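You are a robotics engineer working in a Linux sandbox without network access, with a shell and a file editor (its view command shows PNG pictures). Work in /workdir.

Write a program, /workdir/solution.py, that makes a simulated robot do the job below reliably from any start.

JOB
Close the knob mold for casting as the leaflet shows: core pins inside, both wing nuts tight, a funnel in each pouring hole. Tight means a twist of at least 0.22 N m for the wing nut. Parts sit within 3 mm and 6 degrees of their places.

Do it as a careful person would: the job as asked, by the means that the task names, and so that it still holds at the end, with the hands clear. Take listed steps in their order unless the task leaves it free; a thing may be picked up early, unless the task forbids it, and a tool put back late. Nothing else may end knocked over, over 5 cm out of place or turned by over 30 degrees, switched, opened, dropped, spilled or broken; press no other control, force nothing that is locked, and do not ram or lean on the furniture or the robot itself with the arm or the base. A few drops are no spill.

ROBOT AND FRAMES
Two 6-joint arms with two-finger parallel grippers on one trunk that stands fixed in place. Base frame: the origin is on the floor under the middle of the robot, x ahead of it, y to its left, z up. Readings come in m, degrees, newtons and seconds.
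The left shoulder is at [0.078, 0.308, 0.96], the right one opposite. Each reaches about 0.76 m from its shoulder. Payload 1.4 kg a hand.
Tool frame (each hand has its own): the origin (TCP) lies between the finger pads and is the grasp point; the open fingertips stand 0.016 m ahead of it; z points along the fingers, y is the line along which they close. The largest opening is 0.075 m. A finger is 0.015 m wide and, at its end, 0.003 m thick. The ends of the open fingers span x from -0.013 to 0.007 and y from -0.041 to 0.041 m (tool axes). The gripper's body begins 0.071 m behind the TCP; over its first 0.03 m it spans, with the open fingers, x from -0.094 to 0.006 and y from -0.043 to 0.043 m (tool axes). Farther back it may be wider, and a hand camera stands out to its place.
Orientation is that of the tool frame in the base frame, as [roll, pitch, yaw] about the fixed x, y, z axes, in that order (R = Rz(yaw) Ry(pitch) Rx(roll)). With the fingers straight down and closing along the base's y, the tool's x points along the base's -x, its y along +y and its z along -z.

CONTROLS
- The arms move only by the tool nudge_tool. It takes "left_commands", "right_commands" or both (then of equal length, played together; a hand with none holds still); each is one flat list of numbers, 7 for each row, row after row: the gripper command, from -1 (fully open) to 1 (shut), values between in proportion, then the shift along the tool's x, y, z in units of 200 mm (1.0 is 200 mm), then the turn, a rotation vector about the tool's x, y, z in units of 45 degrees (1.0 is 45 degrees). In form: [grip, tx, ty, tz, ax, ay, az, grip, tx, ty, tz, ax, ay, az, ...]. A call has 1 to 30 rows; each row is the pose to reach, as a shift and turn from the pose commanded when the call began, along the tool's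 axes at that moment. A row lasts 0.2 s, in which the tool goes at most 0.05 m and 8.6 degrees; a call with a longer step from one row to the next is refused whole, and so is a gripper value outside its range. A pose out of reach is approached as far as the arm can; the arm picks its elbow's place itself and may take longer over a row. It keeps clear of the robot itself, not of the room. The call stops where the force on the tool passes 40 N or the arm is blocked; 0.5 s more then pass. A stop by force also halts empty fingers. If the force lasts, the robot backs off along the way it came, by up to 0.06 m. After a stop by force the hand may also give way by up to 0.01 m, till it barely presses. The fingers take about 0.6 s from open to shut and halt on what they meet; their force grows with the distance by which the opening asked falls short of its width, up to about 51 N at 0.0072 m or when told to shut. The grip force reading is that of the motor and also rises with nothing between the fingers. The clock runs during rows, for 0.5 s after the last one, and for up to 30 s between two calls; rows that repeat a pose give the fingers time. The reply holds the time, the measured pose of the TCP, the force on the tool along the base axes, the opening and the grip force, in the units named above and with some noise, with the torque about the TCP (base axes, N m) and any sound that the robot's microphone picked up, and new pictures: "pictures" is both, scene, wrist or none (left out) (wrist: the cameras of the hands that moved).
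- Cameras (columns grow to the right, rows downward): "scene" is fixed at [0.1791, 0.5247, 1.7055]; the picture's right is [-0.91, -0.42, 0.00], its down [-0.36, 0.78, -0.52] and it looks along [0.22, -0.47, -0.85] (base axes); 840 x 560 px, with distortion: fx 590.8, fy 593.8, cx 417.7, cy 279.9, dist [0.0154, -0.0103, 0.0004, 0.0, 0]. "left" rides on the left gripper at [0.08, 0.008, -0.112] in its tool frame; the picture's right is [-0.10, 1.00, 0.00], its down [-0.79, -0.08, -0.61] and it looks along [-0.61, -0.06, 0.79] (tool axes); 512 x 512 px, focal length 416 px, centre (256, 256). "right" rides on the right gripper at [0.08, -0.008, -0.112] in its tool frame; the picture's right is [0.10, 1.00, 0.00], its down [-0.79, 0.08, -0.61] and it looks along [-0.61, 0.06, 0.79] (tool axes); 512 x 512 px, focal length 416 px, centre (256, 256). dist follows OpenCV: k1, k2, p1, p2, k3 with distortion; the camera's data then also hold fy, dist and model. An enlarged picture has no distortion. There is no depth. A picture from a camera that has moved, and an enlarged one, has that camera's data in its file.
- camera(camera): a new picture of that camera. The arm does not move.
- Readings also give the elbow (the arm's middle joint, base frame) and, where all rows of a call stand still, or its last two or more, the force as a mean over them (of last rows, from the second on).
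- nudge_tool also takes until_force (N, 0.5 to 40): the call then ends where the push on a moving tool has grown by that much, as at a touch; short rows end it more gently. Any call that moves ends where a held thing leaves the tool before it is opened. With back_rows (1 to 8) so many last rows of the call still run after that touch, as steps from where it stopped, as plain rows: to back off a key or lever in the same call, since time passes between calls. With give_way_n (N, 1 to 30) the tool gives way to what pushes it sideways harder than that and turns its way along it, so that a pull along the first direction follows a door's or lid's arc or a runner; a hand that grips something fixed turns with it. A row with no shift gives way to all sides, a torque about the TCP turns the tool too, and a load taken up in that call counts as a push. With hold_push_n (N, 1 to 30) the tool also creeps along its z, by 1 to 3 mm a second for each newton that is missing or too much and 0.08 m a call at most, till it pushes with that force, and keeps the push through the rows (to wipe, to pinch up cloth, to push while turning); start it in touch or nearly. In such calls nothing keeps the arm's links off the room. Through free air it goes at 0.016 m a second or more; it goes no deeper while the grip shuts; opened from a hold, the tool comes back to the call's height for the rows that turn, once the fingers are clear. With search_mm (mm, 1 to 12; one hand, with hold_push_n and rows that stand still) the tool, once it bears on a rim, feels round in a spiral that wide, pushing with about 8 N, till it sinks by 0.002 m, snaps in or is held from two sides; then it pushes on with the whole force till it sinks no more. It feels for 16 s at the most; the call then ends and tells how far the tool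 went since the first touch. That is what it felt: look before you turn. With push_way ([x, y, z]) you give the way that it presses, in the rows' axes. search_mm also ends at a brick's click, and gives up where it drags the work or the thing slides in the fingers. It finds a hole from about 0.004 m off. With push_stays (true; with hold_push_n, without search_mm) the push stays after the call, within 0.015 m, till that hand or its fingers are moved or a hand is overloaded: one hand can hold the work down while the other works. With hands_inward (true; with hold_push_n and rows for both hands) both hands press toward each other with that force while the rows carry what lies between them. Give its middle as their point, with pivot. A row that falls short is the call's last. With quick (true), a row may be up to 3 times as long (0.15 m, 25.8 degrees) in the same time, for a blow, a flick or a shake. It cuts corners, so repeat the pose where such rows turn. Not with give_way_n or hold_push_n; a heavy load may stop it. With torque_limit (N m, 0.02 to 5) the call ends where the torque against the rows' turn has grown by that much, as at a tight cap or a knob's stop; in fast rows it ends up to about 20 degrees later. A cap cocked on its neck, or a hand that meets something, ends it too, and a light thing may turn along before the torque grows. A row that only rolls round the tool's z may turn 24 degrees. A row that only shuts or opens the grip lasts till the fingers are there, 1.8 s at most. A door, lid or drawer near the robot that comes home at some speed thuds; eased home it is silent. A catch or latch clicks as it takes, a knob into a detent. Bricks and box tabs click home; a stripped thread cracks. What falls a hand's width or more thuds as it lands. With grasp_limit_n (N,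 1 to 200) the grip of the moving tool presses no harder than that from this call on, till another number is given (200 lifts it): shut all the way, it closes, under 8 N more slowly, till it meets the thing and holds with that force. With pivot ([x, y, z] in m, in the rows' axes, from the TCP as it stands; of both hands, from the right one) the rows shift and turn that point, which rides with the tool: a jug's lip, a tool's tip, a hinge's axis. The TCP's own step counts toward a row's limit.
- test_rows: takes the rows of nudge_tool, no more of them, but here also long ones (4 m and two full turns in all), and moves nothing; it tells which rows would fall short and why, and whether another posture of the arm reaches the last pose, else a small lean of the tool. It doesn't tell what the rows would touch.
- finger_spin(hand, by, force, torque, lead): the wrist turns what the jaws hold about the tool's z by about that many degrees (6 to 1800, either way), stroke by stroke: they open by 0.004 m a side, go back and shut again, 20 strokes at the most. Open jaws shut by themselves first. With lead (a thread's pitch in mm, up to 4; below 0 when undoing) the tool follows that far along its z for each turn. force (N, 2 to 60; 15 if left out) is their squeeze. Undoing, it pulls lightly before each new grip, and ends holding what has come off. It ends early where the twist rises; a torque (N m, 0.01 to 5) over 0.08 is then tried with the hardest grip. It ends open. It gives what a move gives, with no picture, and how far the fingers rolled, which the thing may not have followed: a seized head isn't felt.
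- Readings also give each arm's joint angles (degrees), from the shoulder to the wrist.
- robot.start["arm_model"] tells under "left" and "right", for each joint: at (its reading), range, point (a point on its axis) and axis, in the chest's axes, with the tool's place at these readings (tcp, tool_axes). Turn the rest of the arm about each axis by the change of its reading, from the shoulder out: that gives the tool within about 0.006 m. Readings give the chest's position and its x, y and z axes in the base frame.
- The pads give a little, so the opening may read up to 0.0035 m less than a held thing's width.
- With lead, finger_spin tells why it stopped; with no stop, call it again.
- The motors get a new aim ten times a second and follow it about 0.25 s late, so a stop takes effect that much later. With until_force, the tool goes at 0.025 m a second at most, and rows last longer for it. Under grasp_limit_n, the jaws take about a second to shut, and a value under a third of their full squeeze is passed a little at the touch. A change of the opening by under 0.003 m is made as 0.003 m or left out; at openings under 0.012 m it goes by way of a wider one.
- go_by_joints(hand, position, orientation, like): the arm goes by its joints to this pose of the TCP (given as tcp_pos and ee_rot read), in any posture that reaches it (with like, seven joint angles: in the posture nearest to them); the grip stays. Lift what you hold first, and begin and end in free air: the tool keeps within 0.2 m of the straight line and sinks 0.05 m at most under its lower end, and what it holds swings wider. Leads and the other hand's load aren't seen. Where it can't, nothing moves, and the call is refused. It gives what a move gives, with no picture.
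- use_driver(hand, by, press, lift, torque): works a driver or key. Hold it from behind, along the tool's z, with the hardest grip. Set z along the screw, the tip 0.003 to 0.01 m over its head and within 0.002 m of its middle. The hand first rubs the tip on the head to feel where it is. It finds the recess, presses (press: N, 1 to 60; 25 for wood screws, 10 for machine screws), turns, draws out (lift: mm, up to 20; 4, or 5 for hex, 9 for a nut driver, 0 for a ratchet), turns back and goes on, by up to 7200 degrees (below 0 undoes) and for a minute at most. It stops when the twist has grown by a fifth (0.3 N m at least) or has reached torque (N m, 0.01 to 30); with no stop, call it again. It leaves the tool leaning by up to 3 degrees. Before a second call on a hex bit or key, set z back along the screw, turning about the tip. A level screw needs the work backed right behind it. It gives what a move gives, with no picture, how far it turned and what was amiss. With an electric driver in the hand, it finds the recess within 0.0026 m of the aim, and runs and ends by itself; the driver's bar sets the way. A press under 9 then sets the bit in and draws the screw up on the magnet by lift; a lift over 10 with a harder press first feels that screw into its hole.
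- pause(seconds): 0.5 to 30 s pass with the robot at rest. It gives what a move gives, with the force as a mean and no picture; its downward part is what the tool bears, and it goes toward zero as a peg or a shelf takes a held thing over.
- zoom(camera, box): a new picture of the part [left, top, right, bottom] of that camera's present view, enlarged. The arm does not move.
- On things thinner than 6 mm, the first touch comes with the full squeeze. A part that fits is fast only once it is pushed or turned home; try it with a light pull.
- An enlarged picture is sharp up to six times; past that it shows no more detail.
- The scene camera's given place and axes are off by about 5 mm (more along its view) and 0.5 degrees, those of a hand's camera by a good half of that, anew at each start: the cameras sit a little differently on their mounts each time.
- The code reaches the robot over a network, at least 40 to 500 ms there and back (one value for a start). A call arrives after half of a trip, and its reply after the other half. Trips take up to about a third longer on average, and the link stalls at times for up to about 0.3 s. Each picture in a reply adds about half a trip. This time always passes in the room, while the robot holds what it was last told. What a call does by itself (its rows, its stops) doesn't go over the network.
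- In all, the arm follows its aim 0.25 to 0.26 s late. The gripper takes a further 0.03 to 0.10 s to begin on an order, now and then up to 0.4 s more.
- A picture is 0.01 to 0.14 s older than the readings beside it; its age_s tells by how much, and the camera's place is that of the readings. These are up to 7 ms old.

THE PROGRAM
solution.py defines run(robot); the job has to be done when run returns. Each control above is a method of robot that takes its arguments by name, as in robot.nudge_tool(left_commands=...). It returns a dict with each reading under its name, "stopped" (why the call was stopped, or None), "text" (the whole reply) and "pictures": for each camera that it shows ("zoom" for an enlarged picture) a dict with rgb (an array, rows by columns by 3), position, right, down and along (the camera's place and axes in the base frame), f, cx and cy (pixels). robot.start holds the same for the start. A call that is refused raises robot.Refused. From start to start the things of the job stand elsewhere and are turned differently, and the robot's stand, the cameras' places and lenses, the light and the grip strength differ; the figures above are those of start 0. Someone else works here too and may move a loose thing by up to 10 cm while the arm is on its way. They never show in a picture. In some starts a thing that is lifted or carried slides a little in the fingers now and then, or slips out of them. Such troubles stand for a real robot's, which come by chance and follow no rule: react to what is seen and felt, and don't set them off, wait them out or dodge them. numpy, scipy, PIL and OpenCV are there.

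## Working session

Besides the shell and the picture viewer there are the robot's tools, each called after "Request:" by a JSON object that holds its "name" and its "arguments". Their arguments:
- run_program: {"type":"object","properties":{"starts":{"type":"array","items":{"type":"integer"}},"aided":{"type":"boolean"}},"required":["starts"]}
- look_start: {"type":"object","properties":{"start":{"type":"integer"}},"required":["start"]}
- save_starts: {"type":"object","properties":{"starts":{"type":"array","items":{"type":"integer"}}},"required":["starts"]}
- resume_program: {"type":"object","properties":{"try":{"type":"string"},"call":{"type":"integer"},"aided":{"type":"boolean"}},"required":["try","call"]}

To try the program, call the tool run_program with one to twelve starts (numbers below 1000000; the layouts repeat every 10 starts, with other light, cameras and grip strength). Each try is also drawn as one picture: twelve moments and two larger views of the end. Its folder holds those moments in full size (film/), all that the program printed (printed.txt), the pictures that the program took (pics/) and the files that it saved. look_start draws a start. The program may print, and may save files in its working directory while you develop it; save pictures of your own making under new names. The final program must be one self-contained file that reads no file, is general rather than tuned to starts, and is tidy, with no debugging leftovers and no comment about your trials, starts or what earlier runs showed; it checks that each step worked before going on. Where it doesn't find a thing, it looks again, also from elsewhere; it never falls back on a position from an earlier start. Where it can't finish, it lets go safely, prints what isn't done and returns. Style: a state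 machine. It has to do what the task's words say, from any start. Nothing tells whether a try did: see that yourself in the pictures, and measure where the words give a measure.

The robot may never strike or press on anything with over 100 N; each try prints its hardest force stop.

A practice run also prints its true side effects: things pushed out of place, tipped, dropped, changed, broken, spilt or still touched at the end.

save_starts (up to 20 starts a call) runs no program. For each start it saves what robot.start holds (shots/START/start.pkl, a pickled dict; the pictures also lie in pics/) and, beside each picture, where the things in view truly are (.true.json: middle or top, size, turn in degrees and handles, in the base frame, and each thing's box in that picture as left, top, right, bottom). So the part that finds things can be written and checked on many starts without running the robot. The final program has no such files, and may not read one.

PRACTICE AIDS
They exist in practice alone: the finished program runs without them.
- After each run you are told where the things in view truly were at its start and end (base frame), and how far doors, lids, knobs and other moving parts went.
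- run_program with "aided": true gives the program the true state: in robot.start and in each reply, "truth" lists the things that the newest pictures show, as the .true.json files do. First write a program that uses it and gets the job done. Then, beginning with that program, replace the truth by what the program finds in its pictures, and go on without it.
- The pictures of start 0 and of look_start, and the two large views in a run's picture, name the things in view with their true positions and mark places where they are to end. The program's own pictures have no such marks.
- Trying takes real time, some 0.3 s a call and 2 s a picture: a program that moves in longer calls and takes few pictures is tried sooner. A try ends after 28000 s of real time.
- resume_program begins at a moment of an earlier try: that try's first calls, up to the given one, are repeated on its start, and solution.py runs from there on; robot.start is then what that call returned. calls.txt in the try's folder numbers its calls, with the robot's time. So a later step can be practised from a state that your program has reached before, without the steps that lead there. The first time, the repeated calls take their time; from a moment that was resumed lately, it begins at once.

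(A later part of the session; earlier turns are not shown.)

```bash
cd /workdir; cat src/k_cell.py src/l_find.py
```

```text
# ---------------------------------------------------------------- the two arms at the table

def tool_turn(yaw, pitch=0.0, roll=0.0):
    """The tool pointing down, leant by pitch toward its camera's far side and by roll sideways."""
    return turn(EZ, yaw * DEG) @ turn(EY, -pitch * DEG) @ turn(EX, roll * DEG) @ turn(EY, np.pi)


def note(*words):
    pass


def trace(tag, view, items):
    pass


class Cell:
    """Both arms and all that is known to stand on the table; moves the arms clear of it."""

    def __init__(self, robot):
        self.robot = robot
        self.arms = [Arm(robot, hand) for hand in ('left', 'right')]
        self.base, self.board, self.leaflet = (Thing(kind, shift(0.38, 0.1, MAT_Z)) for kind in (BASE, BOARD, LEAFLET))
        self.things = [self.base, self.board, self.leaflet]
        self.place_board(self.board.pose)
        self.sightings = []
        self.working = set(self.arms)

    def relief(self, *without):
        held = [arm.load[0] for arm in self.arms if arm.load]
        return Relief([t for t in self.things if t not in without and t not in held], self.board.pose)

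    def screen(self, view, *without):
        """Note in a view which things may hide others."""
        view.screens = [screen for screen in view.screens if not isinstance(screen[0], Thing)] \
            + [(t, t.shape, t.pose, 0.7 * MM) for t in self.things if t not in (self.board, self.leaflet, *without)]
        return view

    # -- moving

    def route(self, arm, T, relief):
        """Joint angles that lead to a pose: up, across and down, no higher than need be."""
        points = gripper_points(round(arm.opening(), 3))[::2]
        if arm.load:
            thing, hold = arm.load
            points = np.vstack([points, apply(hold, thing.kind.corners), apply(hold, thing.kind.shape.edges[::3, :3])])
        start = arm.pose()
        low, high = arm.chain.range.T + ((4 * DEG,), (-4 * DEG,))
        best = None
        for lift in np.arange(0, 0.3, 0.025):
            level = min(start[2, 3], T[2, 3]) + lift
            a, b = (raised(P, max(0.0, level - P[2, 3])) for P in (start, T))
            up, down = np.clip(arm.line(start, a), low, high), np.clip(arm.line(T, b), low, high)
            count = int(np.abs(down[-1] - up[-1]).max() / (3 * DEG)) + 2
            bulge = np.sin(np.linspace(0, np.pi, count))[:, None].clip(0) ** 0.6 * (0, 1, -1.3, 0.3, 0, 0)
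            for stretch in np.arange(0, 41, 10) * DEG:
                across = np.clip(np.linspace(up[-1], down[-1], count) + stretch * bulge, low, high)
                poses = arm.pose(across)
                clear = arm.chain.clearance(across, poses)
                if clear.min() >= min(0.1, clear[0], clear[-1]):
                    break
            least = relief.gaps(poses, points)[:, 2].min()
            if best is None or least > best[0]:
                best = least, [*up[:-1], *across[::2], *down[::-1], arm.joints(T)]
            if least > 15 * MM:
                break
        return best[1]

    def travel(self, arm, T, relief=None):
        for other in self.working - {arm}:
            self.park(other)
        self.working.add(arm)
        return arm.play(arm.lead(self.route(arm, T, relief or self.relief())))

    def park(self, arm):
        foot = arm.chain.foot
        y = np.clip(self.board.pose[1, 3] + 0.45 * np.sign(foot[1]), foot[1] - 0.15, foot[1] + 0.15)
        out = unit((0.19, y - foot[1], 0))
        T = shift(*(foot[:2] + 0.23 * out[:2]), 0.97) @ tool_turn(heading(out) / DEG)
        arm.play(arm.lead(self.route(arm, T, self.relief())))
        self.working.discard(arm)

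    # -- looking

    def outlooks(self, arm, target, distances, relief, pixel=(0, -0.2)):
        """Poses of the tool from which its camera has a point in view."""
        way = arm.mount[:3, :3] @ unit((*pixel, 1))
        poses = np.array([shift(*target) @ tool_turn(yaw, pitch, roll) @ shift(*-(arm.mount[:3, 3] + distance * way))
                          for yaw in range(-180, 180, 20) for pitch in range(-30, 31, 15) for roll in (-25, 0, 25)
                          for distance in distances])
        poses = poses[arm.room(poses) > 8 * DEG]
        points = gripper_points(0.075)[::2]
        return poses[relief.gaps(poses, points)[:, 2] > 30 * MM]

    def sight_base(self, view, starts, radius):
        """The base's pose as one picture has it, or None."""
        fits = []
        for _ in range(2):
            fits += [fit_pose([view], BASE.shape, T, spread(15, 4), 6 * MM)
                     for _, T in search_pose(view, BASE.shape, starts, radius, level=False, keep=4)]
            fit = max(fits, key=lambda f: f.support * min(f.count, 350), default=None)
            note('sight', fit and (round(fit.support, 2), fit.count))
            if fit is None or fit.support > 0.85:
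                break
            starts, radius = [fit.pose @ turn(EZ, angle * DEG) for angle in range(-6, 7, 2)], 0.02
        return fit.pose if fit and fit.support > 0.72 and fit.count > 200 else None

    def place_board(self, T):
        """Note where the board lies, and keep clear of the leaflet that leans behind it."""
        self.board.pose = frame(rot(EZ * wrap(heading(T[:3, 0]), np.pi)), (*T[:2, 3], MAT_Z))
        self.leaflet.pose = self.board.pose @ shift(0.205, 0, TABLE_Z - MAT_Z)

    def find_base(self, x, y):
        """Look for the base around a spot of the table."""
        relief = self.relief()
        relief.floor(0.88)
        arm = self.overlook(np.array([x, y, MAT_Z]), relief, 0.37)
        if arm is None:
            return False
        view = arm.picture()
        starts = [shift(x + dx, y + dy, MAT_Z) @ turn(EZ, yaw * DEG)
                  for dx, dy in product(np.arange(-0.14, 0.15, 0.07), repeat=2) for yaw in range(0, 180, 8)]
        T = self.sight_base(view, starts, 0.045)
        if T is None:
            return False
        self.sightings = [(arm, arm.read(), inv(view.pose) @ T)]
        self.base.pose, _ = calibrate(self.arms, self.sightings, frame(levelled(T)[:3, :3], (*T[:2, 3], MAT_Z)))
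        self.place_board(self.base.pose @ turn(EZ, np.pi / 2))
        return True

    def learn(self, arm):
        """Learn where an arm and its camera truly are from pictures of the base."""
        relief = self.relief()
        relief.floor(0.86)
        poses = self.outlooks(arm, self.base.middle(), (0.26, 0.34), relief)
        joints = arm.joints(poses)
        apart = np.full(len(poses), np.inf)
        views, mount, good = [], arm.mount, 0
        choice = np.abs(joints - np.median(joints, 0)).sum(1).argmin()
        while good < 7 and len(views) < good + 4:
            apart = np.minimum(apart, np.linalg.norm((joints - joints[choice]) * (2, 2, 1.5, 1, 1, 0.6), axis=1))
            self.travel(arm, poses[choice], relief)
            views.append(arm.picture())
            turns = [self.base.pose @ turn(EZ, angle * DEG) for angle in range(-8, 9, 2)]
            T = self.sight_base(views[-1], turns, 0.05 if good < 2 else 0.025)
            if T is not None:
                self.sightings.append((arm, arm.read(), inv(views[-1].pose) @ T))
                self.base.pose, misses = calibrate(self.arms, self.sightings, self.base.pose)
                good = sum(miss < 2 and by is arm for miss, (by, _, _) in zip(misses, self.sightings))
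            choice = apart.argmax()
        for view in views:
            view.pose, view.screens = mount, []
        fit = max((fit_pose(views, finger_lines(arm.opening()), shift(*start), spread(3, 0.3), 5 * MM, None, np.eye(4))
                   for start in 4 * MM * np.vstack([np.eye(3), -np.eye(3)])), key=lambda f: f.support)
        arm.mount = shift(*-fit.pose[:3, 3]) @ mount
        self.base.pose, misses = calibrate(self.arms, self.sightings, self.base.pose)
        note(arm.hand, 'mount', fit.support, gap(fit.pose, np.eye(4)), (arm.errors[:6] / DEG).round(1).tolist(), arm.errors[6:], misses.round(1).tolist())
        return good >= 4

    def overlook(self, target, relief, distance=0.3, avoid=()):
        """Bring a camera over a point, as steeply as may be but not from the directions to avoid; returns its arm."""
        options = []
        for arm in self.arms:
            poses = self.outlooks(arm, target, (distance,), relief)
            rays = unit((poses @ arm.mount)[:, :3, 3] - target)
            cost = np.arccos(rays[:, 2]) + 0.3 * np.arccos(-poses[:, 2, 2]) + 0.15 * (arm not in self.working) \
                + 0.05 * np.abs(arm.joints(poses) - arm.read()).sum(1) + 2 * np.maximum(20 * DEG - arm.room(poses), 0)
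            for eye in avoid:
                cost += 2 * np.maximum(35 * DEG - np.arccos(np.clip(rays @ unit(eye - target), -1, 1)), 0)
            if len(poses):
                options.append((cost.min(), arm, poses[cost.argmin()]))
        if not options:
            return None
        _, arm, T = min(options, key=lambda option: option[0])
        self.travel(arm, T, relief)
        return arm

    def spot(self, arm, thing, radius):
        """Look at a resting thing from where the hand is, and note where it lies."""
        view = self.screen(arm.picture(thing.corners(radius)))
        kind, middle = thing.kind, thing.middle()
        turns = [0] if kind.round and tilt(thing.pose) < 15 * DEG else (0, -5, 5, -10, 10)
        if kind is NUT:
            turns = range(0, 360, 10)
        poses = [shift(*middle) @ turn(EZ, angle * DEG) @ shift(*-middle) @ thing.pose for angle in turns]
        if kind is NUT:
            poses = [shift(*middle[:2], MAT_Z) @ turn(EZ, a * DEG) @ kind.grounded(b) for a in turns for b in (0, 90, 117)]
        fits = [fit_pose([view], kind.shape, T, spread((20, 20, 1.0), 8 if kind is NUT else (0.7, 0.7, 10)), 3 * MM, own=thing)
                for _, T in search_pose(view, kind.shape, poses, radius, own=thing, keep=2)]
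        fit = max(fits, key=lambda f: f.support, default=None)
        if fit:
            note('spot', kind.name, fit.support, fit.count, gap(fit.pose, thing.pose))
            trace('spot', view, [(kind.shape, fit.pose)])
        if fit is None or fit.support < 0.5:
            return False
        thing.pose = fit.pose
        return True

    def seated(self, *kinds):
        return [thing for thing in self.things if thing.seat is not None and thing.kind in kinds]

    def mold(self):
        """The base and all that keeps still on it, as one shape."""
        shape = Shape().join(BASE.shape, np.eye(4))
        for thing in self.seated(PINK, PIN, TEAL, PLATE, FUNNEL):
            shape.join(thing.kind.shape, thing.seat)
        return shape

    def move_base(self, T):
        self.base.pose = T
        for thing in self.seated(*PARTS):
            thing.pose = T @ thing.seat

    def spot_mold(self, views, radius=0.0, doubt=5.0):
        """Measure where the mold stands."""
        shape, start = self.mold(), self.base.pose
        for view in views:
            self.screen(view, self.base, *self.seated(PINK, PIN, TEAL, PLATE, FUNNEL))
        prior = spread(doubt * np.array([1, 1, 0.6]), doubt * np.array([0.2, 0.2, 0.6]))
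        starts = [start]
        if radius:
            turns = [start @ turn(EZ, angle * DEG) for angle in range(-6, 7, 2)]
            starts = [T for _, T in search_pose(views[0], shape, turns, radius, keep=2)]
        fit = best_of(fit_pose(views, shape, T, prior, min(3, 1 + doubt) * MM) for T in starts)
        (fit.support < 0.75 or fit.count < 150 or norm(gap(fit.pose, start)[:3]) > 2.5 * MM) and note('mold', fit.support, fit.count, gap(fit.pose, start))
        if fit.support > 0.55:
            self.move_base(fit.pose)
        for view in views:
            self.screen(view)
        return fit.support > 0.55

    def spot_load(self, arm, view, fresh=False):
        """Measure how the thing in the fingers sits. Its distance is the least sure, so that is kept unless it slid."""
        thing, hold = arm.load
        tool = arm.pose()
        before = thing.pose = tool @ hold
        if thing.kind in (PINK, TEAL):
            thing.shape = thing.kind.shape.squeezed(min(1.0, (arm.opening() + 0.2 * MM) / (56 * MM)))
        prior = spread((3, 1.5, 3), (3, 5, 3), tool[:3, :3])
        fit = fit_pose([view], thing.shape, before, prior, 2 * MM, thing)
        for pitches, rolls in ((range(-8, 9, 4), [0]), (range(-60, 61, 6), range(-18, 19, 6))):
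            if fit.support < 0.75 or fresh and len(rolls) == 1:
                poses = [tool @ turn(EY, a * DEG) @ turn(EX, b * DEG) @ hold for a in pitches for b in rolls]
                found = search_pose(view, thing.shape, poses, 8 * MM, thing, level=False, keep=3)
                fit = best_of([fit, *(fit_pose([view], thing.shape, T, prior, 3 * MM, thing) for _, T in found)])
        step = gap(fit.pose, before)
        slid = np.linalg.norm(view.project(apply(fit.pose, thing.kind.corners))
                              - view.project(apply(before, thing.kind.corners)), axis=1).mean() / view.scale(thing.middle())
        (slid > 0.5 * MM or fit.support < 0.75) and note('load', fit.support, fit.count, slid / MM, np.r_[step[:3] @ tool[:3, :3], step[3:] @ tool[:3, :3]])
        if fit.support < 0.45:
            return False
        if fresh or slid > 0.5 * MM or not thing.kind.small:
            ray = unit(thing.middle() - view.pose[:3, 3])
            deeper = ray * np.dot(apply(fit.pose, thing.kind.middle) - thing.middle(), ray)
            thing.pose = shift(*(-0.5 * deeper * (thing.kind.small and slid < 2.5 * MM))) @ fit.pose
            arm.load = thing, inv(tool) @ thing.pose
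        return True


# ---------------------------------------------------------------- finding the parts

def peaks(merit, least, apart, most):
    """The pixels of the highest peaks of a map."""
    merit, found = merit.copy(), []
    while len(found) < most and merit.max() > least:
        v, u = np.unravel_index(merit.argmax(), merit.shape)
        found.append(np.array([u, v], float))
        cv2.circle(merit, (int(u), int(v)), int(apart), 0, -1)
    return found


def busy(view, size):
    """A map that is high where edges of more than one direction lie within a size (pixels) of each other."""
    maps = np.maximum(edge_maps(view, 1) - 0.2, 0)
    maps = np.sort([cv2.GaussianBlur(m, (0, 0), size / 3) for m in maps], axis=0)
    return maps[:5].mean(0) * size


def colour_share(view, kind, T):
    """How much of a part's body shows its colour."""
    points = apply(T, np.vstack([h.centre + share * (h.corners - h.centre) for h in kind.shape.hulls
                                 for share in (0.3, 0.55, 0.8)]))
    points = points[view.shows(points)]
    return kind.tinted(view.sample(view.project(points)[None], 0.8)).mean() if len(points) else 0.0


class Finder(Cell):
    """Searches the board and the table round it."""

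    def area(self, step):
        """Spots where a part may lie."""
        grid = np.array(list(product(np.arange(-0.21, 0.211, step), np.arange(-0.385, 0.386, step), [0.01])))
        spots = apply(self.board.pose, grid)
        return spots[spots[:, 0] > STAND_X + 0.03]

    def hints(self, view, kind, relief):
        """Spots that are worth a closer search for a kind of part."""
        scale = view.scale(view.on_level(view.centre, MAT_Z))
        pixels = np.stack(np.meshgrid(*(np.arange(0, n, 4) for n in view.size)), -1).reshape(-1, 2)
        points = view.on_level(pixels, MAT_Z + 0.01)
        allowed = (np.abs(apply(inv(self.board.pose), points)[:, :2]) < (0.22, 0.39)).all(1) & view.shows(points)
        allowed = cv2.resize(allowed.reshape(view.size[::-1] // 4).astype(np.uint8), tuple(view.size), interpolation=0)
        if kind.small:
            merit = busy(view, 0.02 * scale) * cv2.erode(allowed, np.ones((15, 15), np.uint8))
            found = peaks(merit, 0.1, 0.025 * scale, 14)
        else:
            merit = cv2.GaussianBlur(np.float32(kind.tinted(view.smooth(0.8)) * allowed), (0, 0), 0.02 * scale)
            found = peaks(merit, 0.35, 0.05 * scale, 5)
        return [relief.under(view, pixel) for pixel in found]

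    def recognise(self, view, kind, spot, radius, relief, own=None):
        """The best fit of a kind of part that rests near a spot, with its support cut by a wrong colour."""
        spot = spot + (0, 0, 0.01 * (kind is PLATE and spot[2] < MAT_Z + 5 * MM) / 2)
        prior = spread((20, 20, 2 if kind.small else 6), 8 if kind.small else (2, 2, 10))
        fit = best_of(fit_pose([view], kind.shape, T, prior, 4 * MM, own)
                      for _, T in search_pose(view, kind.shape, kind.lying(spot), radius, own, keep=3))
        if fit.count:
            fit.whole = fit.count / len(kind.shape.contour(apply(inv(fit.pose), view.pose[:3, 3]))[0])
            fit.colour = colour_share(view, kind, fit.pose)
        return fit
```

```bash
cd /workdir; cat src/n_bench.py src/p_nuts.py
```

```text
# ---------------------------------------------------------------- handling the parts

def upright(kind, T, goal):
    """The pose at a goal that is turned least from T, among those that look the same."""
    if kind.round or kind is NUT:
        return frame(aligning(T[:3, 2], goal[:3, 2]) @ T[:3, :3], goal[:3, 3])
    return min(goal @ kind.twins, key=lambda G: norm(gap(G, T)[3:]))


def flat(T):
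    """Where a pose lies and how it is turned, seen from above."""
    return frame(rot(EZ * wrap(heading(T[:3, 0]), np.pi)), (*T[:2, 3], 0))


class Insertion:
    """The steps by which a held part is put into its seat."""

    STUD = stud_shape()

    def __init__(self, bench, leg):
        self.bench, self.arm, self.turned = bench, leg.arm, leg.end
        self.kind = leg.arm.load[0].kind
        self.seat = min(bench.free_seats(self.kind), key=lambda S: norm(gap(bench.base.pose @ S, leg.end)[:2]))
        self.entry = self.kind.entry
        self.sides = self.arm.sides(self.tool(self.entry))

    def place(self, height):
        return upright(self.kind, self.turned, self.bench.base.pose @ self.seat) @ shift(z=height)

    def tool(self, height):
        return self.place(height) @ inv(self.arm.load[1])

    def miss(self):
        return gap(self.arm.pose() @ self.arm.load[1], self.place(0))

    def survey(self):
        """See the seat past the held part, from near by."""
        bench, arm, T = self.bench, self.arm, self.tool(self.entry)
        if self.kind.small:
            there = raised(T, 32 * MM)
        else:
            rise = MAT_Z + 0.125 - self.place(self.entry)[2, 3]
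            there = max((shift(*(T[:3, 1] * side + rise * EZ)) @ T for side in (-0.05, 0.05)), key=arm.room)
        bench.travel(arm, raised(there, 0.012))
        arm.stroke(there, self.sides, 12 * MM)
        bench.look(arm, True)
        if self.kind is NUT:
            self.spot_stud()
        if min(arm.room(self.tool(0)), arm.room(self.tool(self.entry + 20 * MM))) < 0:
            raise Setback(f'the {self.kind.name} has turned in the fingers')
        if not self.kind.small:
            bench.travel(arm, self.tool(self.entry + 25 * MM))
        arm.droop_gain[:] = 0.8

    def spot_stud(self):
        """The plate has play on the studs, so the stud itself is measured."""
        bench = self.bench
        foot = bench.base.pose @ shift(*self.seat[:2, 3])
        view = bench.screen(self.arm.picture(apply(foot, [(x, x, 0.083 + z) for x in (-0.02, 0.02) for z in (-0.02, 0.02)])), bench.base)
        fit = best_of(fit_pose([view], self.STUD, foot @ shift(x, y), spread((1, 1, 0.01), 0.01), MM, None, foot)
                      for x, y in product((-0.7 * MM, 0, 0.7 * MM), repeat=2))
        note('stud', fit.support, fit.count, gap(fit.pose, foot))
        trace('stud', view, [(self.STUD, fit.pose), (bench.mold(), bench.base.pose)])
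        if fit.support > 0.5 and norm(gap(fit.pose, foot)[:2]) < 2 * MM:
            self.seat = shift(*(inv(bench.base.pose) @ fit.pose)[:2, 3], self.seat[2, 3])

    def gauge(self):
        """Touch the rim on purpose: that tells how far from the camera the part is held."""
        arm = self.arm
        arm.stroke(self.tool(self.entry - 5 * MM) @ shift(y=5 * MM), self.sides, 25 * MM, free=False)
        view = self.bench.look(arm)
        note('gauge', self.miss(), arm.value('ft_force').tolist())
        thing, hold = arm.load
        ray = unit(thing.pose[:3, 3] - view.pose[:3, 3])
        deeper = np.clip(self.miss()[2] - self.entry, -4 * MM, 4 * MM) / -ray[2]
        arm.load = thing, inv(arm.pose()) @ shift(*(deeper * ray)) @ arm.pose() @ hold

    def hover(self):
        """Come down to just over the entry, till that repeats well."""
        for count in range(4):
            self.arm.stroke(self.tool(self.entry + 3 * MM), self.sides)
            self.bench.look(self.arm)
            note('hover', self.miss())
            if norm(self.miss()[:2]) < (0.9 if count else 0.5) * MM:
                break

    def enter(self):
        """Lower the part into its guide, feeling for that if need be. Tells whether it is in."""
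        arm = self.arm
        aim, inside = self.entry - np.array((9, 4.2) if self.entry > 8 * MM else (6, 2.2)) * MM
        arm.stroke(self.tool(aim), self.sides, self.entry + 20 * MM - aim, free=False)
        note('down', self.miss(), arm.value('ft_force').tolist())
        if self.miss()[2] > inside - 1.2 * MM:
            self.bench.look(arm)
            note('seen', self.miss())
        if self.miss()[2] > inside:
            arm.feel()
            self.bench.look(arm)
            note('felt', self.miss(), arm.value('ft_force').tolist())
        return self.miss()[2] <= inside

    def press(self):
        """Push the part home; the plate is let go just short, with the fingertips clear of the half beneath it."""
        end = 3 * MM if self.kind is PLATE else -7 * MM
        self.arm.glide(shift(*self.miss()[:2]) @ self.tool(end), 5 * MM, free=False)
        note('seat', self.miss(), self.arm.value('ft_force').tolist())


class Bench(Cell):
    """Taking parts up, carrying them and putting them in."""

    def free_seats(self, kind):
        """The empty places for a kind of part, lined up with the parts that it has to fit."""
        under = {thing.kind: flat(thing.seat) for thing in self.seated(PINK, TEAL, PLATE)}
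        first, second, share = {PIN: (PINK, PINK, 0), TEAL: (PINK, PINK, 0), PLATE: (BASE, TEAL, 0.4),
                                FUNNEL: (PLATE, TEAL, 0.3)}.get(kind, (BASE, BASE, 0))
        a, b = under.get(first, np.eye(4)), under.get(second, np.eye(4))
        return [moved(a, share * gap(b, a)) @ seat for seat in kind.seats
                if all(norm(gap(seat, thing.seat)[:2]) > 0.01 for thing in self.seated(kind))]

    def plan(self, thing, relief, grasps, outset):
        kind = thing.kind
        twins = PIN.twins if kind is NUT else kind.twins
        poses = [self.base.pose @ seat @ twin for seat in self.free_seats(kind) for twin in twins]
        goal = Station(self.arms, relief, grasps, poses, slack=(12 if kind is PLATE else 4) * MM)
        leg = plan_carry(self.arms, relief, kind, grasps, outset, goal)
        leg and note('plan', kind.name, leg.arm.hand, leg.cost, leg.final, 'w', leg.grasp.width, 'lean put', 180 - tilt(leg.end @ leg.grasp.pose) / DEG, 'part tilt', tilt(leg.end) / DEG)
        return leg

    def plan_taking(self, thing):
        """The first leg for a resting thing, and the thing's pose as that leg's grasp sees it."""
        relief, grasps = self.relief(thing), thing.kind.grasps
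        lift = relief.lift(thing)
        source = Station(self.arms, relief, grasps, equals(thing.kind, raised(thing.pose, lift)))
        leg = self.plan(thing, relief, grasps, source.costs)
        if leg is None:
            raise Setback(f'no way to take the {thing.kind.name}')
        return leg, raised(source.parts[self.arms.index(leg.arm), grasps.index(leg.grasp)], -lift)

    def plan_onward(self, leg, final):
        """The leg for a thing as it truly sits in the fingers."""
        thing, hold = leg.arm.load
        grasps = [*thing.kind.grasps, Grasp(inv(hold), leg.grasp.width, leg.grasp.opening, 0, final and leg.grasp.final)]
        outset = np.full((2, len(grasps)), np.inf)
        outset[self.arms.index(leg.arm), -1] = 0
        return self.plan(thing, self.relief(), grasps, outset)

    # -- taking up and letting go

    def approach(self, thing, leg, pose):
        """Go over a thing and look at it. Returns where to close the fingers, or None if the plan no longer fits."""
        arm, kind = leg.arm, thing.kind
        arm.grip = 1 - 2 * leg.grasp.opening / 0.075
        self.travel(arm, raised(pose @ leg.grasp.pose, 0.05))
        if not self.spot(arm, thing, 0.015):
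            self.things.remove(thing)
            raise Setback(f'the {kind.name} is not where it was')
        now = min(equals(kind, thing.pose), key=lambda P: norm(gap(P, pose)[3:]))
        if kind.round and tilt(thing.pose) < 25 * DEG:
            now = upright(kind, pose, thing.pose)
        change = gap(now @ shift(*kind.middle), pose @ shift(*kind.middle))
        note('approach', change, 'lean', 180 - tilt(now @ leg.grasp.pose) / DEG)
        if norm(change[:2]) > 12 * MM or norm(change[3:]) > 10 * DEG or arm.room(now @ leg.grasp.pose) < DEG:
            return None
        thing.pose = now if kind.round else min(thing.pose @ kind.twins, key=lambda P: norm(gap(P, now)[3:]))
        return now @ leg.grasp.pose

    def take(self, thing, leg, T):
        arm = leg.arm
        arm.glide(raised(T, 0.03))
        arm.reach(T, 1.5 * MM, 2)
        arm.set_opening(0)
        note('closed', arm.opening(), arm.value('finger_force'), gap(arm.pose(), T))
        if not -4.5 * MM < arm.opening() - leg.grasp.width < 4 * MM:
            arm.set_opening(max(leg.grasp.opening, arm.opening() + 6 * MM))
            arm.glide(raised(arm.pose(), 0.05))
            raise Setback(f'the fingers missed the {thing.kind.name}')
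        hold = inv(arm.pose()) @ thing.pose
        hold[1, 3] -= (inv(arm.pose()) @ T)[1, 3]
        arm.load = thing, hold
        arm.droop_gain[:] = 0.8
        arm.glide(raised(arm.pose(), 0.05))
        thing.pose = arm.pose() @ hold
        view = self.screen(arm.picture(thing.corners(8 * MM)))
        seen = self.spot_load(arm, view, True)
        trace('load', view, [(thing.shape, thing.pose)])
        if not seen:
            raise Setback(f'the {thing.kind.name} sits oddly in the fingers')

    def release(self, arm, opening):
        thing, hold = arm.load
        thing.pose, thing.shape, arm.load = arm.pose() @ hold, thing.kind.shape, None
        arm.play([arm.read()], free=False)
        arm.set_opening(opening)
        arm.droop_gain[:] = 0.8
        arm.glide(raised(arm.pose(), 0.045))

    def put_down(self, leg):
        """Set the held thing on the mat, to be taken up anew."""
        arm = leg.arm
        thing, hold = arm.load
        T = leg.end @ inv(hold)
        self.travel(arm, raised(T, 0.03))
        arm.glide(raised(T, 0.008))
        arm.glide(raised(T, -0.004), 4 * MM, free=False)
        note('relay', gap(arm.pose(), T), arm.value('ft_force').tolist())
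        self.release(arm, leg.grasp.opening)
        if tilt(thing.pose) < 40 * DEG:
            thing.pose = frame(levelled(thing.pose)[:3, :3], (*thing.pose[:2, 3], MAT_Z))
        if not self.spot(arm, thing, 0.02):
            self.things.remove(thing)

    # -- putting in

    def look(self, arm, afresh=False):
        """Measure the held thing and the mold in the same pictures."""
        thing, hold = arm.load
        thing.pose = arm.pose() @ hold
        views = [self.screen(arm.picture())]
        if thing.kind.small:
            views.append(self.screen(arm.picture(thing.corners(14 * MM))))
        if not self.spot_load(arm, views[-1]):
            raise Setback(f'the {thing.kind.name} sits oddly in the fingers')
        seen = not afresh and self.spot_mold(views, 0, 1) or self.spot_mold(views, 0.015)
        trace('look', views[-1], [(thing.shape, thing.pose), (self.mold(), self.base.pose)])
        if not seen and (afresh or thing.kind.small):
            raise Setback('the mold is not where it was')
        return views[-1]

    def insert(self, leg):
        """Bring the held thing over its seat, lower it into its guide and press it home. Returns that seat."""
        job = Insertion(self, leg)
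        for attempt in range(4):
            job.survey()
            if job.kind is NUT:
                job.gauge()
            job.hover()
            if job.enter():
                job.press()
                self.release(leg.arm, leg.grasp.opening)
                return inv(self.base.pose) @ job.place(0)
            leg.arm.glide(raised(leg.arm.pose(), 0.02), 8 * MM)
        raise Setback(f'the {job.kind.name} does not go in')

    def check_seat(self, arm, thing, seat):
        """Look at a thing that was let go at a seat, and note it as seated if it is."""
        kind = thing.kind
        thing.seat, thing.pose = seat, self.base.pose @ seat
        views = [arm.picture()] + ([arm.picture(thing.corners(0.02))] if kind.small else [])
        self.spot_mold(views, 0.006)
        thing.seat = None
        self.spot_mold(views, 0, 1)
        place = thing.pose = self.base.pose @ seat
        found = search_pose(views[-1], kind.shape, [place], 6 * MM, thing, level=False)
        prior = spread((1, 1, 2), (3, 3, 3)) if kind.small else spread(2, 2)
        fit = best_of(fit_pose(views[-1:], kind.shape, T, prior, 3 * MM, thing, place) for T in [place, *(T for _, T in found)])
        off = inv(place) @ fit.pose
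        note('PLACED', kind.name, fit.support, fit.count, gap(off, np.eye(4)))
        trace('placed', views[-1], [(kind.shape, fit.pose), (self.mold(), self.base.pose)])
        if fit.support < 0.55:
            self.things.remove(thing)
            raise Setback(f'the {kind.name} did not stay in its place')
        if norm(off[:2, 3]) > 3.5 * MM or off[2, 3] > 3 * MM or tilt(off) > (6 if kind.small else 1.5) * DEG:
            thing.pose = fit.pose
            raise Setback(f'the {kind.name} does not sit right')
        thing.seat = seat if kind.small else seat @ flat(off)
        thing.pose = self.base.pose @ thing.seat


# ---------------------------------------------------------------- turning the wing nuts

class Fitter(Bench):
    """Turns a nut with both fingertips, a little apart, against its wings: half a turn to a stroke."""

    ROLLS = np.arange(105, -106, -15)
    PITCH = 1.25 * MM
    LOWEST = PLATE.seats[0][2, 3] + PLATE_TOP * MM
    TWIST = 0.5         # N m; up to 0.2 of that is the friction of wrist and fingertips, and 0.22 counts as tight

    def circuit(self, arm, nut, height):
        """Poses for one stroke with the fingertips at a height, each leaning outward as far as the arm needs; None if it can't."""
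        centre = apply(self.base.pose, (*nut.seat[:2, 3], height))
        out = unit((centre - arm.chain.foot) * (1, 1, 0))
        poses = np.array([[shift(*centre) @ turn(np.cross(out, EZ), lean * DEG) @ tool_turn(heading(out) / DEG + roll)
                           @ shift(3 * MM, 0, -15 * MM) for lean in range(0, 37, 2)] for roll in self.ROLLS])
        able = np.minimum(arm.room(poses), arm.room(raised(poses, 0.02)) + 2 * DEG) > 4 * DEG
        return poses[np.arange(len(poses)), able.argmax(1)] if able.any(1).all() else None

    def visit(self, nut):
        """Bring the better placed hand over a nut, and measure the nut's height and the way its wings point."""
        options = [(arm, self.circuit(arm, nut, nut.seat[2, 3] + 8 * MM)) for arm in self.arms]
        options = [(arm, poses) for arm, poses in options if poses is not None]
        if not options:
            raise Setback('a wing nut is out of reach')
        arm, poses = min(options, key=lambda option: norm(nut.pose[:2, 3] - option[0].chain.foot[:2])
                         - 0.05 * (option[0] in self.working))
        arm.grip = 1 - 2 * 0.026 / 0.075
        self.travel(arm, raised(poses[len(poses) // 2], 0.03))
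        self.spot_nut(arm, nut)
        return arm

    def spot_nut(self, arm, nut):
        """Measure a nut on its stud; returns how far it has been screwed on since it was last seen, within half a turn."""
        views = [arm.picture()]
        if not self.spot_mold(views, 0.02):
            raise Setback('the mold is not where it was')
        views.append(arm.picture(nut.corners(14 * MM)))
        self.spot_mold(views, 0, 1)
        found = search_pose(views[1], NUT.shape, [nut.pose @ turn(EZ, a * DEG) for a in range(0, 180, 8)], 4 * MM, nut, keep=3)
        fit = best_of(fit_pose(views[1:], NUT.shape, T, spread((1, 1, 1), (1, 1, 8)), 2.5 * MM, nut) for _, T in found)
        on_base = inv(self.base.pose) @ fit.pose
        ray = on_base[:3, 3] - apply(inv(self.base.pose), views[1].pose[:3, 3])
        height = on_base[2, 3] + ray[2] * np.dot(nut.seat[:2, 3] - on_base[:2, 3], ray[:2]) / max(ray[:2] @ ray[:2], 1e-3)
        note('nut', fit.support, (on_base[:3, 3] / MM).round(1).tolist(), height / MM, heading(on_base[:3, 0]) / DEG)
        trace('nut', views[1], [(NUT.shape, fit.pose), (self.mold(), self.base.pose)])
        if fit.support < 0.45:
            self.things.remove(nut)
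            raise Setback('a wing nut has left its stud')
        turned = wrap(heading(nut.seat[:3, 0]) - heading(on_base[:3, 0]), np.pi)
        nut.seat = frame(flat(on_base)[:3, :3], (*nut.seat[:2, 3], np.clip(height, self.LOWEST, NUT.seats[0][2, 3])))
        nut.pose = self.base.pose @ nut.seat
        return turned

    def engage(self, arm, nut, height):
        """Set the fingertips down behind the wings. Returns the poses of this stroke."""
        poses = self.circuit(arm, nut, height)
        behind = [(heading(T[:3, 1]) - heading(nut.pose[:3, 0])) % np.pi for T in poses]
        poses = poses[next(i for i, angle in enumerate(behind) if 70 * DEG < angle < 112 * DEG):]
        self.travel(arm, raised(poses[0], nut.seat[2, 3] + 0.03 - height))
        arm.glide(poses[0], 12 * MM)
        return poses

    def run_down(self, arm, nut, strokes):
        """Turn a free-running nut by so many strokes."""
        height = nut.seat[2, 3] + 8 * MM
        poses = self.engage(arm, nut, height)
        for count in range(1, strokes + 1):
            stopped = arm.play(arm.lead(arm.joints(poses[1:])), free=False, quick=True, torque_limit=0.2)
            note('stroke', count, arm.value('wrist_torque').tolist(), stopped)
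            if stopped or count == strokes:
                break
            last, poses = poses[-1], self.circuit(arm, nut, height - count * self.PITCH / 2)
            back = [last @ turn(EZ, -15 * DEG), *raised(poses[-2::-2], 0.023), raised(poses[0], 0.023)]
            arm.play(arm.lead(arm.joints(np.array(back))), quick=True)
            arm.glide(poses[0], 12 * MM)
        self.disengage(arm)

    def tighten(self, arm, nut):
        """One stroke in small steps, with the fingertips bearing on the plate: that closes the mold and keeps it
        from sliding. Tells whether the nut came to withstand the twist."""
        poses = self.engage(arm, nut, self.LOWEST + 3 * MM)
        arm.set_opening(0.021)
        path = [moved(a, gap(b, a) * i / 8) for a, b in zip(poses, poses[1:]) for i in range(8)] + [poses[-1]]
        at, tight, log = 0, False, []
        while at < len(path) and not tight:
            arm.bear(path[at], 18)
            twist, spread_by = arm.value('wrist_torque')[2], arm.value('finger_force')
            strayed = norm(apply(inv(path[at]) @ arm.pose(), (0, 0, 0.015))[:2])
            log.append('%.2f/%.0f/%.0f/%.0f' % (twist, spread_by, arm.value('ft_force')[2], strayed / MM))
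            tight = twist > self.TWIST + 0.1 or twist > self.TWIST and spread_by > 9
            if strayed > 8 * MM and twist < 0.3:
                log.append('C')
                arm.play(arm.lead([arm.joints(raised(path[max(at - 4, 0)], MM))]), free=False)
            at += 4 if twist < 0.22 and spread_by < 4 else 2 if twist < 0.33 else 1
        note('twists', *log, gap(arm.pose(), path[min(at, len(path) - 1)]))
        self.disengage(arm)
        return tight

    @staticmethod
    def disengage(arm):
        """Take the fingers off the wings and lift them clear."""
        eased = arm.pose() @ turn(EZ, -18 * DEG)
        for _ in range(3):
            if not arm.play(arm.lead(arm.joints(np.array([eased, raised(eased, 0.015), raised(eased, 0.035)]))), free=False):
                break
```

```bash
cd /workdir; cat devkit.py mlib.py dev.py; for f in m8.py m9lib.py m9.py m10.py sv.py tfind.py tfind2.py replay.py lg.sh lgs.sh mont.py; do echo "#### $f"; cat $f; done
```

```text
# ---- development only
import pickle
from PIL import Image
np.set_printoptions(precision=2, suppress=True, linewidth=200)
_T = {'n': 0, 'robot': None, 'calls': 0, 'clock': 0}
def _f(w):
    if isinstance(w, np.ndarray) and w.shape == (6,) and np.abs(w).max() < 3.2 and np.abs(w[:3]).max() < 0.12: return str(np.r_[w[:3] / MM, w[3:] / DEG].round(1))
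    if isinstance(w, (float, np.floating)): return '%.3g' % w
    return str(w)
def note(*words):
    with open('log.txt', 'a') as f: f.write('[%d %.0fs] ' % (_T['calls'], _T['clock']) + ' '.join(' '.join(_f(w) for w in words).split()).replace('[ ', '[') + '\n')
def trace(tag, view, items):
    img = view.rgb.copy()
    for k, (shape, T) in enumerate(items):
        keep = view.screens; view.screens = [s for s in keep if not isinstance(s[0], Thing)]
        W = apply(T, view.visible(shape, T)[0]); view.screens = keep
        for u, v in view.project(W): cv2.circle(img, (int(u * 16), int(v * 16)), 13, [(255, 0, 0), (0, 255, 0), (255, 255, 0), (0, 0, 255), (255, 0, 255), (0, 255, 255)][k % 6], -1, cv2.LINE_AA, 4)
    _T['n'] += 1
    Image.fromarray(img).save('t%04d_%03d_%s.jpg' % (_T['calls'], _T['n'], tag), quality=88)
class Spy:
    def __init__(s, robot): s.r = robot; s.start = robot.start; s.Refused = robot.Refused; s.truth = robot.start.get('truth'); _T['robot'] = s; record('start', {}, robot.start)
    def __getattr__(s, name):
        def call(**k):
            r = getattr(s.r, name)(**k); _T['calls'] += 1; _T['clock'] = r.get('clock', _T['clock']); s.last = r
            if r.get('truth'): s.truth = r['truth']
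            record(name, k, r)
            extra = [l for l in r['text'].split('\n') if not any(l.startswith(p) for p in ('clock', 'left_', 'right_', 'chest', 'head pan', 'left joints', 'right joints', 'stops so far'))] if name not in ('camera', 'zoom') else []
            if r.get('stopped') or extra: note('   <%s>' % name, {a: b for a, b in k.items() if 'commands' not in a}, ' / '.join(extra)[:300])
            return r
        return call
KN = {'pink mold half': PINK, 'teal mold half': TEAL, 'clamp plate': PLATE, 'core pin': PIN, 'small funnel': FUNNEL, 'wing nut': NUT, 'clamp base': BASE}
def thing_of(e):
    k = KN[e['name']]; T = turn(EZ, e['yaw'] * DEG) @ turn(EX, e['tilt'] * DEG); T[:3, 3] = np.array(e['centre']) - T[:3, :3] @ k.middle; return Thing(k, T)
def from_truth(cell, L):
    b = [e for e in L if 'base' in e['name']][0]['centre']
    cell.board = Thing(BOARD, shift(b[0] + 0.01, b[1], MAT_Z))
    cell.things = [thing_of(e) for e in L if e['name'] in KN] + [cell.board, Thing(LEAFLET, shift(b[0] + 0.22, b[1], TABLE_Z))]
    cell.base = [t for t in cell.things if t.kind is BASE][0]; cell.base.pose[2, 3] = MAT_Z
def truth_of(name):
    return [(np.array(e['centre']) / MM).round(1).tolist() + [e.get('yaw'), e.get('tilt')] for e in _T['robot'].truth if name in e['name']]
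def saved_layout():
    import os, re
    return pickle.load(open('/workdir/layouts.pkl', 'rb'))[int(re.search(r'start(\d+)', os.getcwd()).group(1)) % 10]
def record(name, k, r):
    if _T.get('replay'): return
    r = dict(r); r['pictures'] = {c: {**p, 'rgb': cv2.imencode('.png', np.ascontiguousarray(p['rgb']), [cv2.IMWRITE_PNG_COMPRESSION, 1])[1]} for c, p in (r.get('pictures') or {}).items()}
    with open('tape.pkl', 'ab') as f: pickle.dump((name, k, r), f)
def save(cell,tag):
    st={'arms':[{k:v for k,v in a.__dict__.items() if k in('errors','mount','aim','friction','droop','droop_gain','grip')} for a in cell.arms],
        'load':[(cell.things.index(a.load[0]),a.load[1]) if a.load else None for a in cell.arms],'working':[a in cell.working for a in cell.arms],
        'things':[(t.kind.name,t.pose,t.seat) for t in cell.things],'calls':_T['calls'],'start':{k:v for k,v in cell.robot.start.items()}}
    pickle.dump(st,open(f'state_{tag}.pkl','wb')); tag[1:].isdigit() or note('SAVED',tag)
def restore(robot,path):
    st=pickle.load(open(path,'rb')); now=robot.start; robot.start=st['start']; cell=globals().get('Job',globals().get('Bench',Cell))(robot); cell.things=[]
    K={k.name:k for k in (PINK,TEAL,PLATE,PIN,FUNNEL,NUT,BASE,BOARD,LEAFLET)}
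    for n,p,s in st['things']: t=Thing(K[n],p); t.seat=s; cell.things.append(t)
    cell.base=[t for t in cell.things if t.kind is BASE][0]; cell.board=[t for t in cell.things if t.kind is BOARD][0]
    cell.leaflet=[t for t in cell.things if t.kind is LEAFLET][0]
    for a,d,l in zip(cell.arms,st['arms'],st['load']): a.__dict__.update(d); a.reply=now; a.load=(cell.things[l[0]],l[1]) if l else None
    cell.working={a for a,w in zip(cell.arms,st['working']) if w}; _T['calls']=st['calls']
    return cell
"""dev helpers: load src modules into one namespace"""
import glob, json, pickle, os, sys
from PIL import Image
from mont import mont
for f in sorted(glob.glob('/workdir/src/[a-y]_*.py')):
    exec(compile(open(f).read(), f, 'exec'), globals())
np.set_printoptions(precision=2, suppress=True, linewidth=160)
def loadpic(path):
    d=json.load(open(path.replace('.png','.json'))); d['rgb']=np.array(Image.open(path).convert('RGB')); return d
def draw(view, items, img=None, scale=1, r=1):
    img=view.rgb.copy() if img is None else img
    if scale!=1 and img.shape[0]==view.rgb.shape[0]: img=cv2.resize(img,None,fx=scale,fy=scale,interpolation=cv2.INTER_CUBIC)
    for k,(shape,T) in enumerate(items):
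        P=view.visible(shape,T)[0]
        if not len(P): continue
        uv=(view.project(apply(T,P))+0.5)*scale-0.5
        for u,v in uv: cv2.circle(img,(int(u*16),int(v*16)),int(16*r),[(255,0,0),(0,255,0),(255,255,0),(0,0,255),(255,0,255),(0,255,255)][k%6],-1,cv2.LINE_AA,4)
    return img
def show(imgs,cols=2,scale=1.0,out='/workdir/v/a.png'):
    mont([Image.fromarray(i) for i in imgs],out,cols,scale)
def fmt(d): return np.r_[d[:3]/MM,d[3:]/DEG]
#### m8.py
def run(robot):
    robot=Spy(robot); cell=Cell(robot)
    for x,y in ((0.43,0.1),(0.5,0.0),(0.38,0.2)):
        if cell.find_base(x,y): break
    note('base',cell.base.pose[:3,3].round(3).tolist(),heading(cell.base.pose[:3,0])/DEG,truth_of('base'))
    for arm in cell.arms: cell.learn(arm)
    note('base',cell.base.pose[:3,3].round(4).tolist(),heading(cell.base.pose[:3,0])/DEG,truth_of('base'))
    cell.place_board(cell.base.pose@turn(EZ,np.pi/2)); rel=cell.relief(); rel.floor(0.84)
    for y,x in ((-.27,-.09),(-.27,.09),(-.09,.09),(-.09,-.09),(.09,-.09),(.09,.09),(.27,.09),(.27,-.09)):
        p=apply(cell.board.pose,(x,y,0)); arm=cell.overlook(p,rel); v=arm.picture(); note('sweep',arm.hand,np.arccos(unit(v.pose[:3,3]-p)[2])/DEG)
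    save(cell,'cal')
#### m9lib.py
def refind(cell,k):
    cell.robot.camera(camera='scene')
    c=[thing_of(e) for e in cell.robot.truth if KN.get(e['name']) is k]
    c=[x for x in c if all(norm(x.middle()-o.middle())>0.03 for o in cell.things if o.kind is k)]
    cell.things+=c[:1]; note('refound by truth',len(c))
def do(cell,k):
    for n in range(12):
        if not cell.free_seats(k): return
        try:
            loose=[t for t in cell.things if t.kind is k and t.seat is None]
            if not loose: refind(cell,k); continue
            t=loose[0]; leg,pose=cell.plan_taking(t); T=cell.approach(t,leg,pose)
            if T is None: continue
            cell.take(t,leg,T); leg=cell.plan_onward(leg,True)
            if not leg.final: cell.put_down(leg); continue
            seat=cell.insert(leg); cell.check_seat(leg.arm,t,seat); note(truth_of(k.name.split()[-1])); save(cell,'%s%d'%(k.name.split()[-1],len(cell.seated(k))))
        except Setback as e:
            note('SETBACK',e)
            if any(a.load for a in cell.arms): raise
def st(cell,arm,tag):
    cell.robot.camera(camera=arm.hand)
    n=[e for e in cell.robot.truth if e['name'] in('wing nut','clamp plate','clamp base')]
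    note(tag,[(round(e['centre'][2]*1000),e['yaw'],e['tilt']) for e in n])
#### m9.py
Job=Fitter
def run(robot):
    robot=Spy(robot); cell=restore(robot,'/workdir/runs/022_start27/state_clamp.pkl')
    for t in cell.seated(PINK,TEAL,PLATE): t.seat=t.kind.seats[0]@shift(-0.0007,0)
    cell.move_base(cell.base.pose)
    do(cell,NUT)
    for nut in cell.seated(NUT):
        arm=cell.visit(nut)
        for i in range(3):
            n=int((nut.seat[2,3]-0.0775)/0.000625)
            if n<1: break
            r=cell.run_down(arm,nut,min(n,6)); cell.spot_nut(arm,nut); st(cell,arm,'st')
            if r: break
    save(cell,'down')
#### m10.py
Job=Fitter
def tighten_all(cell):
    nuts=cell.seated(NUT)[::-1]; held=False
    for n in range(16):
        nut=nuts[n%2]; arm=cell.visit(nut)
        ok=cell.tighten(arm,nut); turned=cell.spot_nut(arm,nut); st(cell,arm,'st'); note(arm.hand,'ok',ok,'turned',turned/DEG,truth_of('base'))
        if held and ok and abs(turned)<8*DEG: break
        held=ok
    save(cell,'tight')
def run(robot):
    robot=Spy(robot); cell=restore(robot,'/workdir/runs/031_start27/state_near.pkl')
    tighten_all(cell)
    do(cell,FUNNEL)
#### sv.py
"""offline access to survey tapes"""
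from dev import *
import replay
exec(open('/workdir/devkit.py').read().replace('def note(','def _note(').replace('def trace(','def _trace('),globals())
RUNS=['026_start30','026_start31','026_start32','027_start43','026_start34','027_start45','027_start46','027_start47','027_start48','027_start49','026_start35','026_start38']
LAY=pickle.load(open('/workdir/layouts.pkl','rb'))
def load(run,Job=None):
    c=f'/workdir/v/sv_{run}.pkl'
    if not os.path.exists(c):
        V=[];last=None
        for n,k,r in replay.tape('/workdir/runs/'+run):
            if n=='camera': V.append((k['camera'],r['pictures'][k['camera']],{a:b for a,b in (last or r).items() if a!='pictures'}))
            elif n!='zoom': last=r
        pickle.dump(V[-8:],open(c,'wb'))
    s=pickle.load(open(f'/workdir/runs/{run}/state_cal.pkl','rb'))
    class R: start=s['start']
    cell=(Job or Cell)(R)
    for a,d in zip(cell.arms,s['arms']): a.__dict__.update(d)
    cell.base.pose=[p for n,p,_ in s['things'] if 'base' in n][0]; cell.place_board(cell.base.pose@turn(EZ,np.pi/2))
    views=[]
    for h,p,last in pickle.load(open(c,'rb')):
        a=cell.arms[h=='right']; a.reply=last; v=View(p,a.pose()@a.mount); v.screens.append((a,gripper_solids(a.opening()),a.pose(),MM)); views.append(v)
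    L=LAY[int(run[9:])%10]; b=[e for e in L if 'base' in e['name']][0]['centre']
    true=[thing_of(e) for e in L if e['name'] in KN and 'base' not in e['name']]
    for t in true: t.pose=shift(*(cell.base.pose[:2,3]-b[:2]))@t.pose
    return cell,views,true
#### tfind.py
from sv import *
import sys
from multiprocessing import Pool
def one(run):
    t0=time.time(); cell,views,true=load(run,Finder); out=[]
    fit=fit_pose(views,BOARD.shape,cell.board.pose@shift(0.01),spread((10,10,1),(.2,.2,2)),8*MM); cell.place_board(fit.pose); rel=cell.relief()
    for i,v in enumerate(views):
        cell.screen(v)
        for k in PARTS:
            for spot in cell.hints(v,k,rel):
                f=cell.recognise(v,k,spot,0.018 if k.small else 0.07 if k is PLATE else .04,rel)
                if f.support>0.45:
                    m=apply(f.pose,k.middle); d=[(norm((m-t.middle())[:2]),j) for j,t in enumerate(true) if t.kind is k]
                    out.append((run,i,k.name,f.support,f.count,f.whole,f.colour,*min(d),tilt(f.pose)/DEG,tilt(true[min(d)[1]].pose)/DEG,f.pose))
    print(run,'board %.2f'%fit.support,fmt(gap(fit.pose,cell.base.pose))[:3],'%.0fs'%(time.time()-t0),flush=True)
    return out
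if __name__=='__main__':
    cv2.setNumThreads(1)
    with Pool(2) as p: R=sum(p.map(one,RUNS[:int(sys.argv[1])]),[])
    pickle.dump(R,open('v/found.pkl','wb'))
#### tfind2.py
import pickle,numpy as np
R=pickle.load(open('v/found.pkl','rb'))
for k in sorted({r[2] for r in R}):
    A=[r for r in R if r[2]==k]; T=[r for r in A if r[7]<0.016]; F=[r for r in A if r[7]>=0.016]
    best={}
    for r in T: best[r[0],r[8]]=max(best.get((r[0],r[8]),r),r,key=lambda r:r[3]*min(1,r[5]+.2))
    f=lambda r:'%s/%d:%.2f,n%d,w%.1f,c%.1f,t%.0f(%.0f)'%(r[0][-2:],r[1],*r[3:7],r[9],r[10])
    print(k,len(best),'of',len({r[0] for r in R})*(1 if 'half' in k or 'plate' in k else 2)); print('  worst true',' '.join(f(r) for r in sorted(best.values(),key=lambda r:r[3])[:6]))
    print('  low colour',' '.join(f(r) for r in sorted(best.values(),key=lambda r:r[6])[:3]))
    print('  wrong tilt',' '.join(f(r) for r in best.values() if abs(r[9]-r[10])>15))
    print('  best false',len(F),' '.join(f(r) for r in sorted(F,key=lambda r:-r[3]*(r[5]>.5)*(r[6]>.2))[:8]))
#### replay.py
"""python3 replay.py runs/NNN_startS [lastcall]: run the present solution.py on the recorded replies; output in /workdir/rp/..."""
import sys,os,pickle,shutil,cv2,runpy
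def tape(run):
    with open(f'{run}/tape.pkl','rb') as f:
        while True:
            try: name,k,r=pickle.load(f)
            except EOFError: return
            for p in r['pictures'].values(): p['rgb']=cv2.imdecode(p['rgb'],-1)
            yield name,k,r
class End(BaseException): pass
class Robot:
    class Refused(Exception): pass
    def __init__(s,run,last): s.t=tape(run); s.start=next(s.t)[2]; s.n=0; s.last=last
    def __getattr__(s,name):
        def call(**k):
            s.n+=1; e=next(s.t,None)
            if e is None or s.n>s.last: raise End('end')
            if e[0]!=name and {e[0],name}!={'zoom','camera'}: raise End(f'diverged at {s.n}: {e[0]} vs {name}')
            r=e[2]
            if e[0]!=name: p=list(r['pictures'].values())[0]; r['pictures']={'zoom':p,k['camera']:p}
            return r
        return call
if __name__=='__main__':
    run=os.path.abspath(sys.argv[1]); out='/workdir/rp/'+os.path.basename(run)
    shutil.rmtree(out,ignore_errors=True); os.makedirs(out); os.chdir(out)
    g=runpy.run_path('/workdir/solution.py'); g['_T']['replay']=True
    try: g['run'](Robot(run,int(sys.argv[2]) if len(sys.argv)>2 else 1e9))
    except End as e: print(e)
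#### lg.sh
#!/bin/bash
# last run's log
d=$(ls -d /workdir/runs/* | tail -${2:-1} | head -1); echo $d; cut -c1-${1:-230} $d/log.txt
#### lgs.sh
#!/bin/bash
# logs of the last batch: lgs.sh grep-pattern [width]
n=$(ls /workdir/runs | tail -1 | cut -c1-3); for d in /workdir/runs/${n}_*; do echo "== $(basename $d)"; grep -E "$1" $d/log.txt | cut -c1-${2:-200}; done
#### mont.py
import sys
from PIL import Image
def mont(files,out,cols=2,scale=1.0):
    ims=[Image.open(f).convert('RGB') if isinstance(f,str) else f for f in files]
    ims=[i.resize((int(i.width*scale),int(i.height*scale)),Image.LANCZOS) if scale!=1 else i for i in ims]
    w=max(i.width for i in ims);h=max(i.height for i in ims)
    rows=(len(ims)+cols-1)//cols
    W=Image.new('RGB',(w*cols,h*rows))
    for k,i in enumerate(ims): W.paste(i,((k%cols)*w,(k//cols)*h))
    W.save(out)
if __name__=='__main__':
    mont(sys.argv[4:],sys.argv[1],int(sys.argv[2]),float(sys.argv[3]))
```

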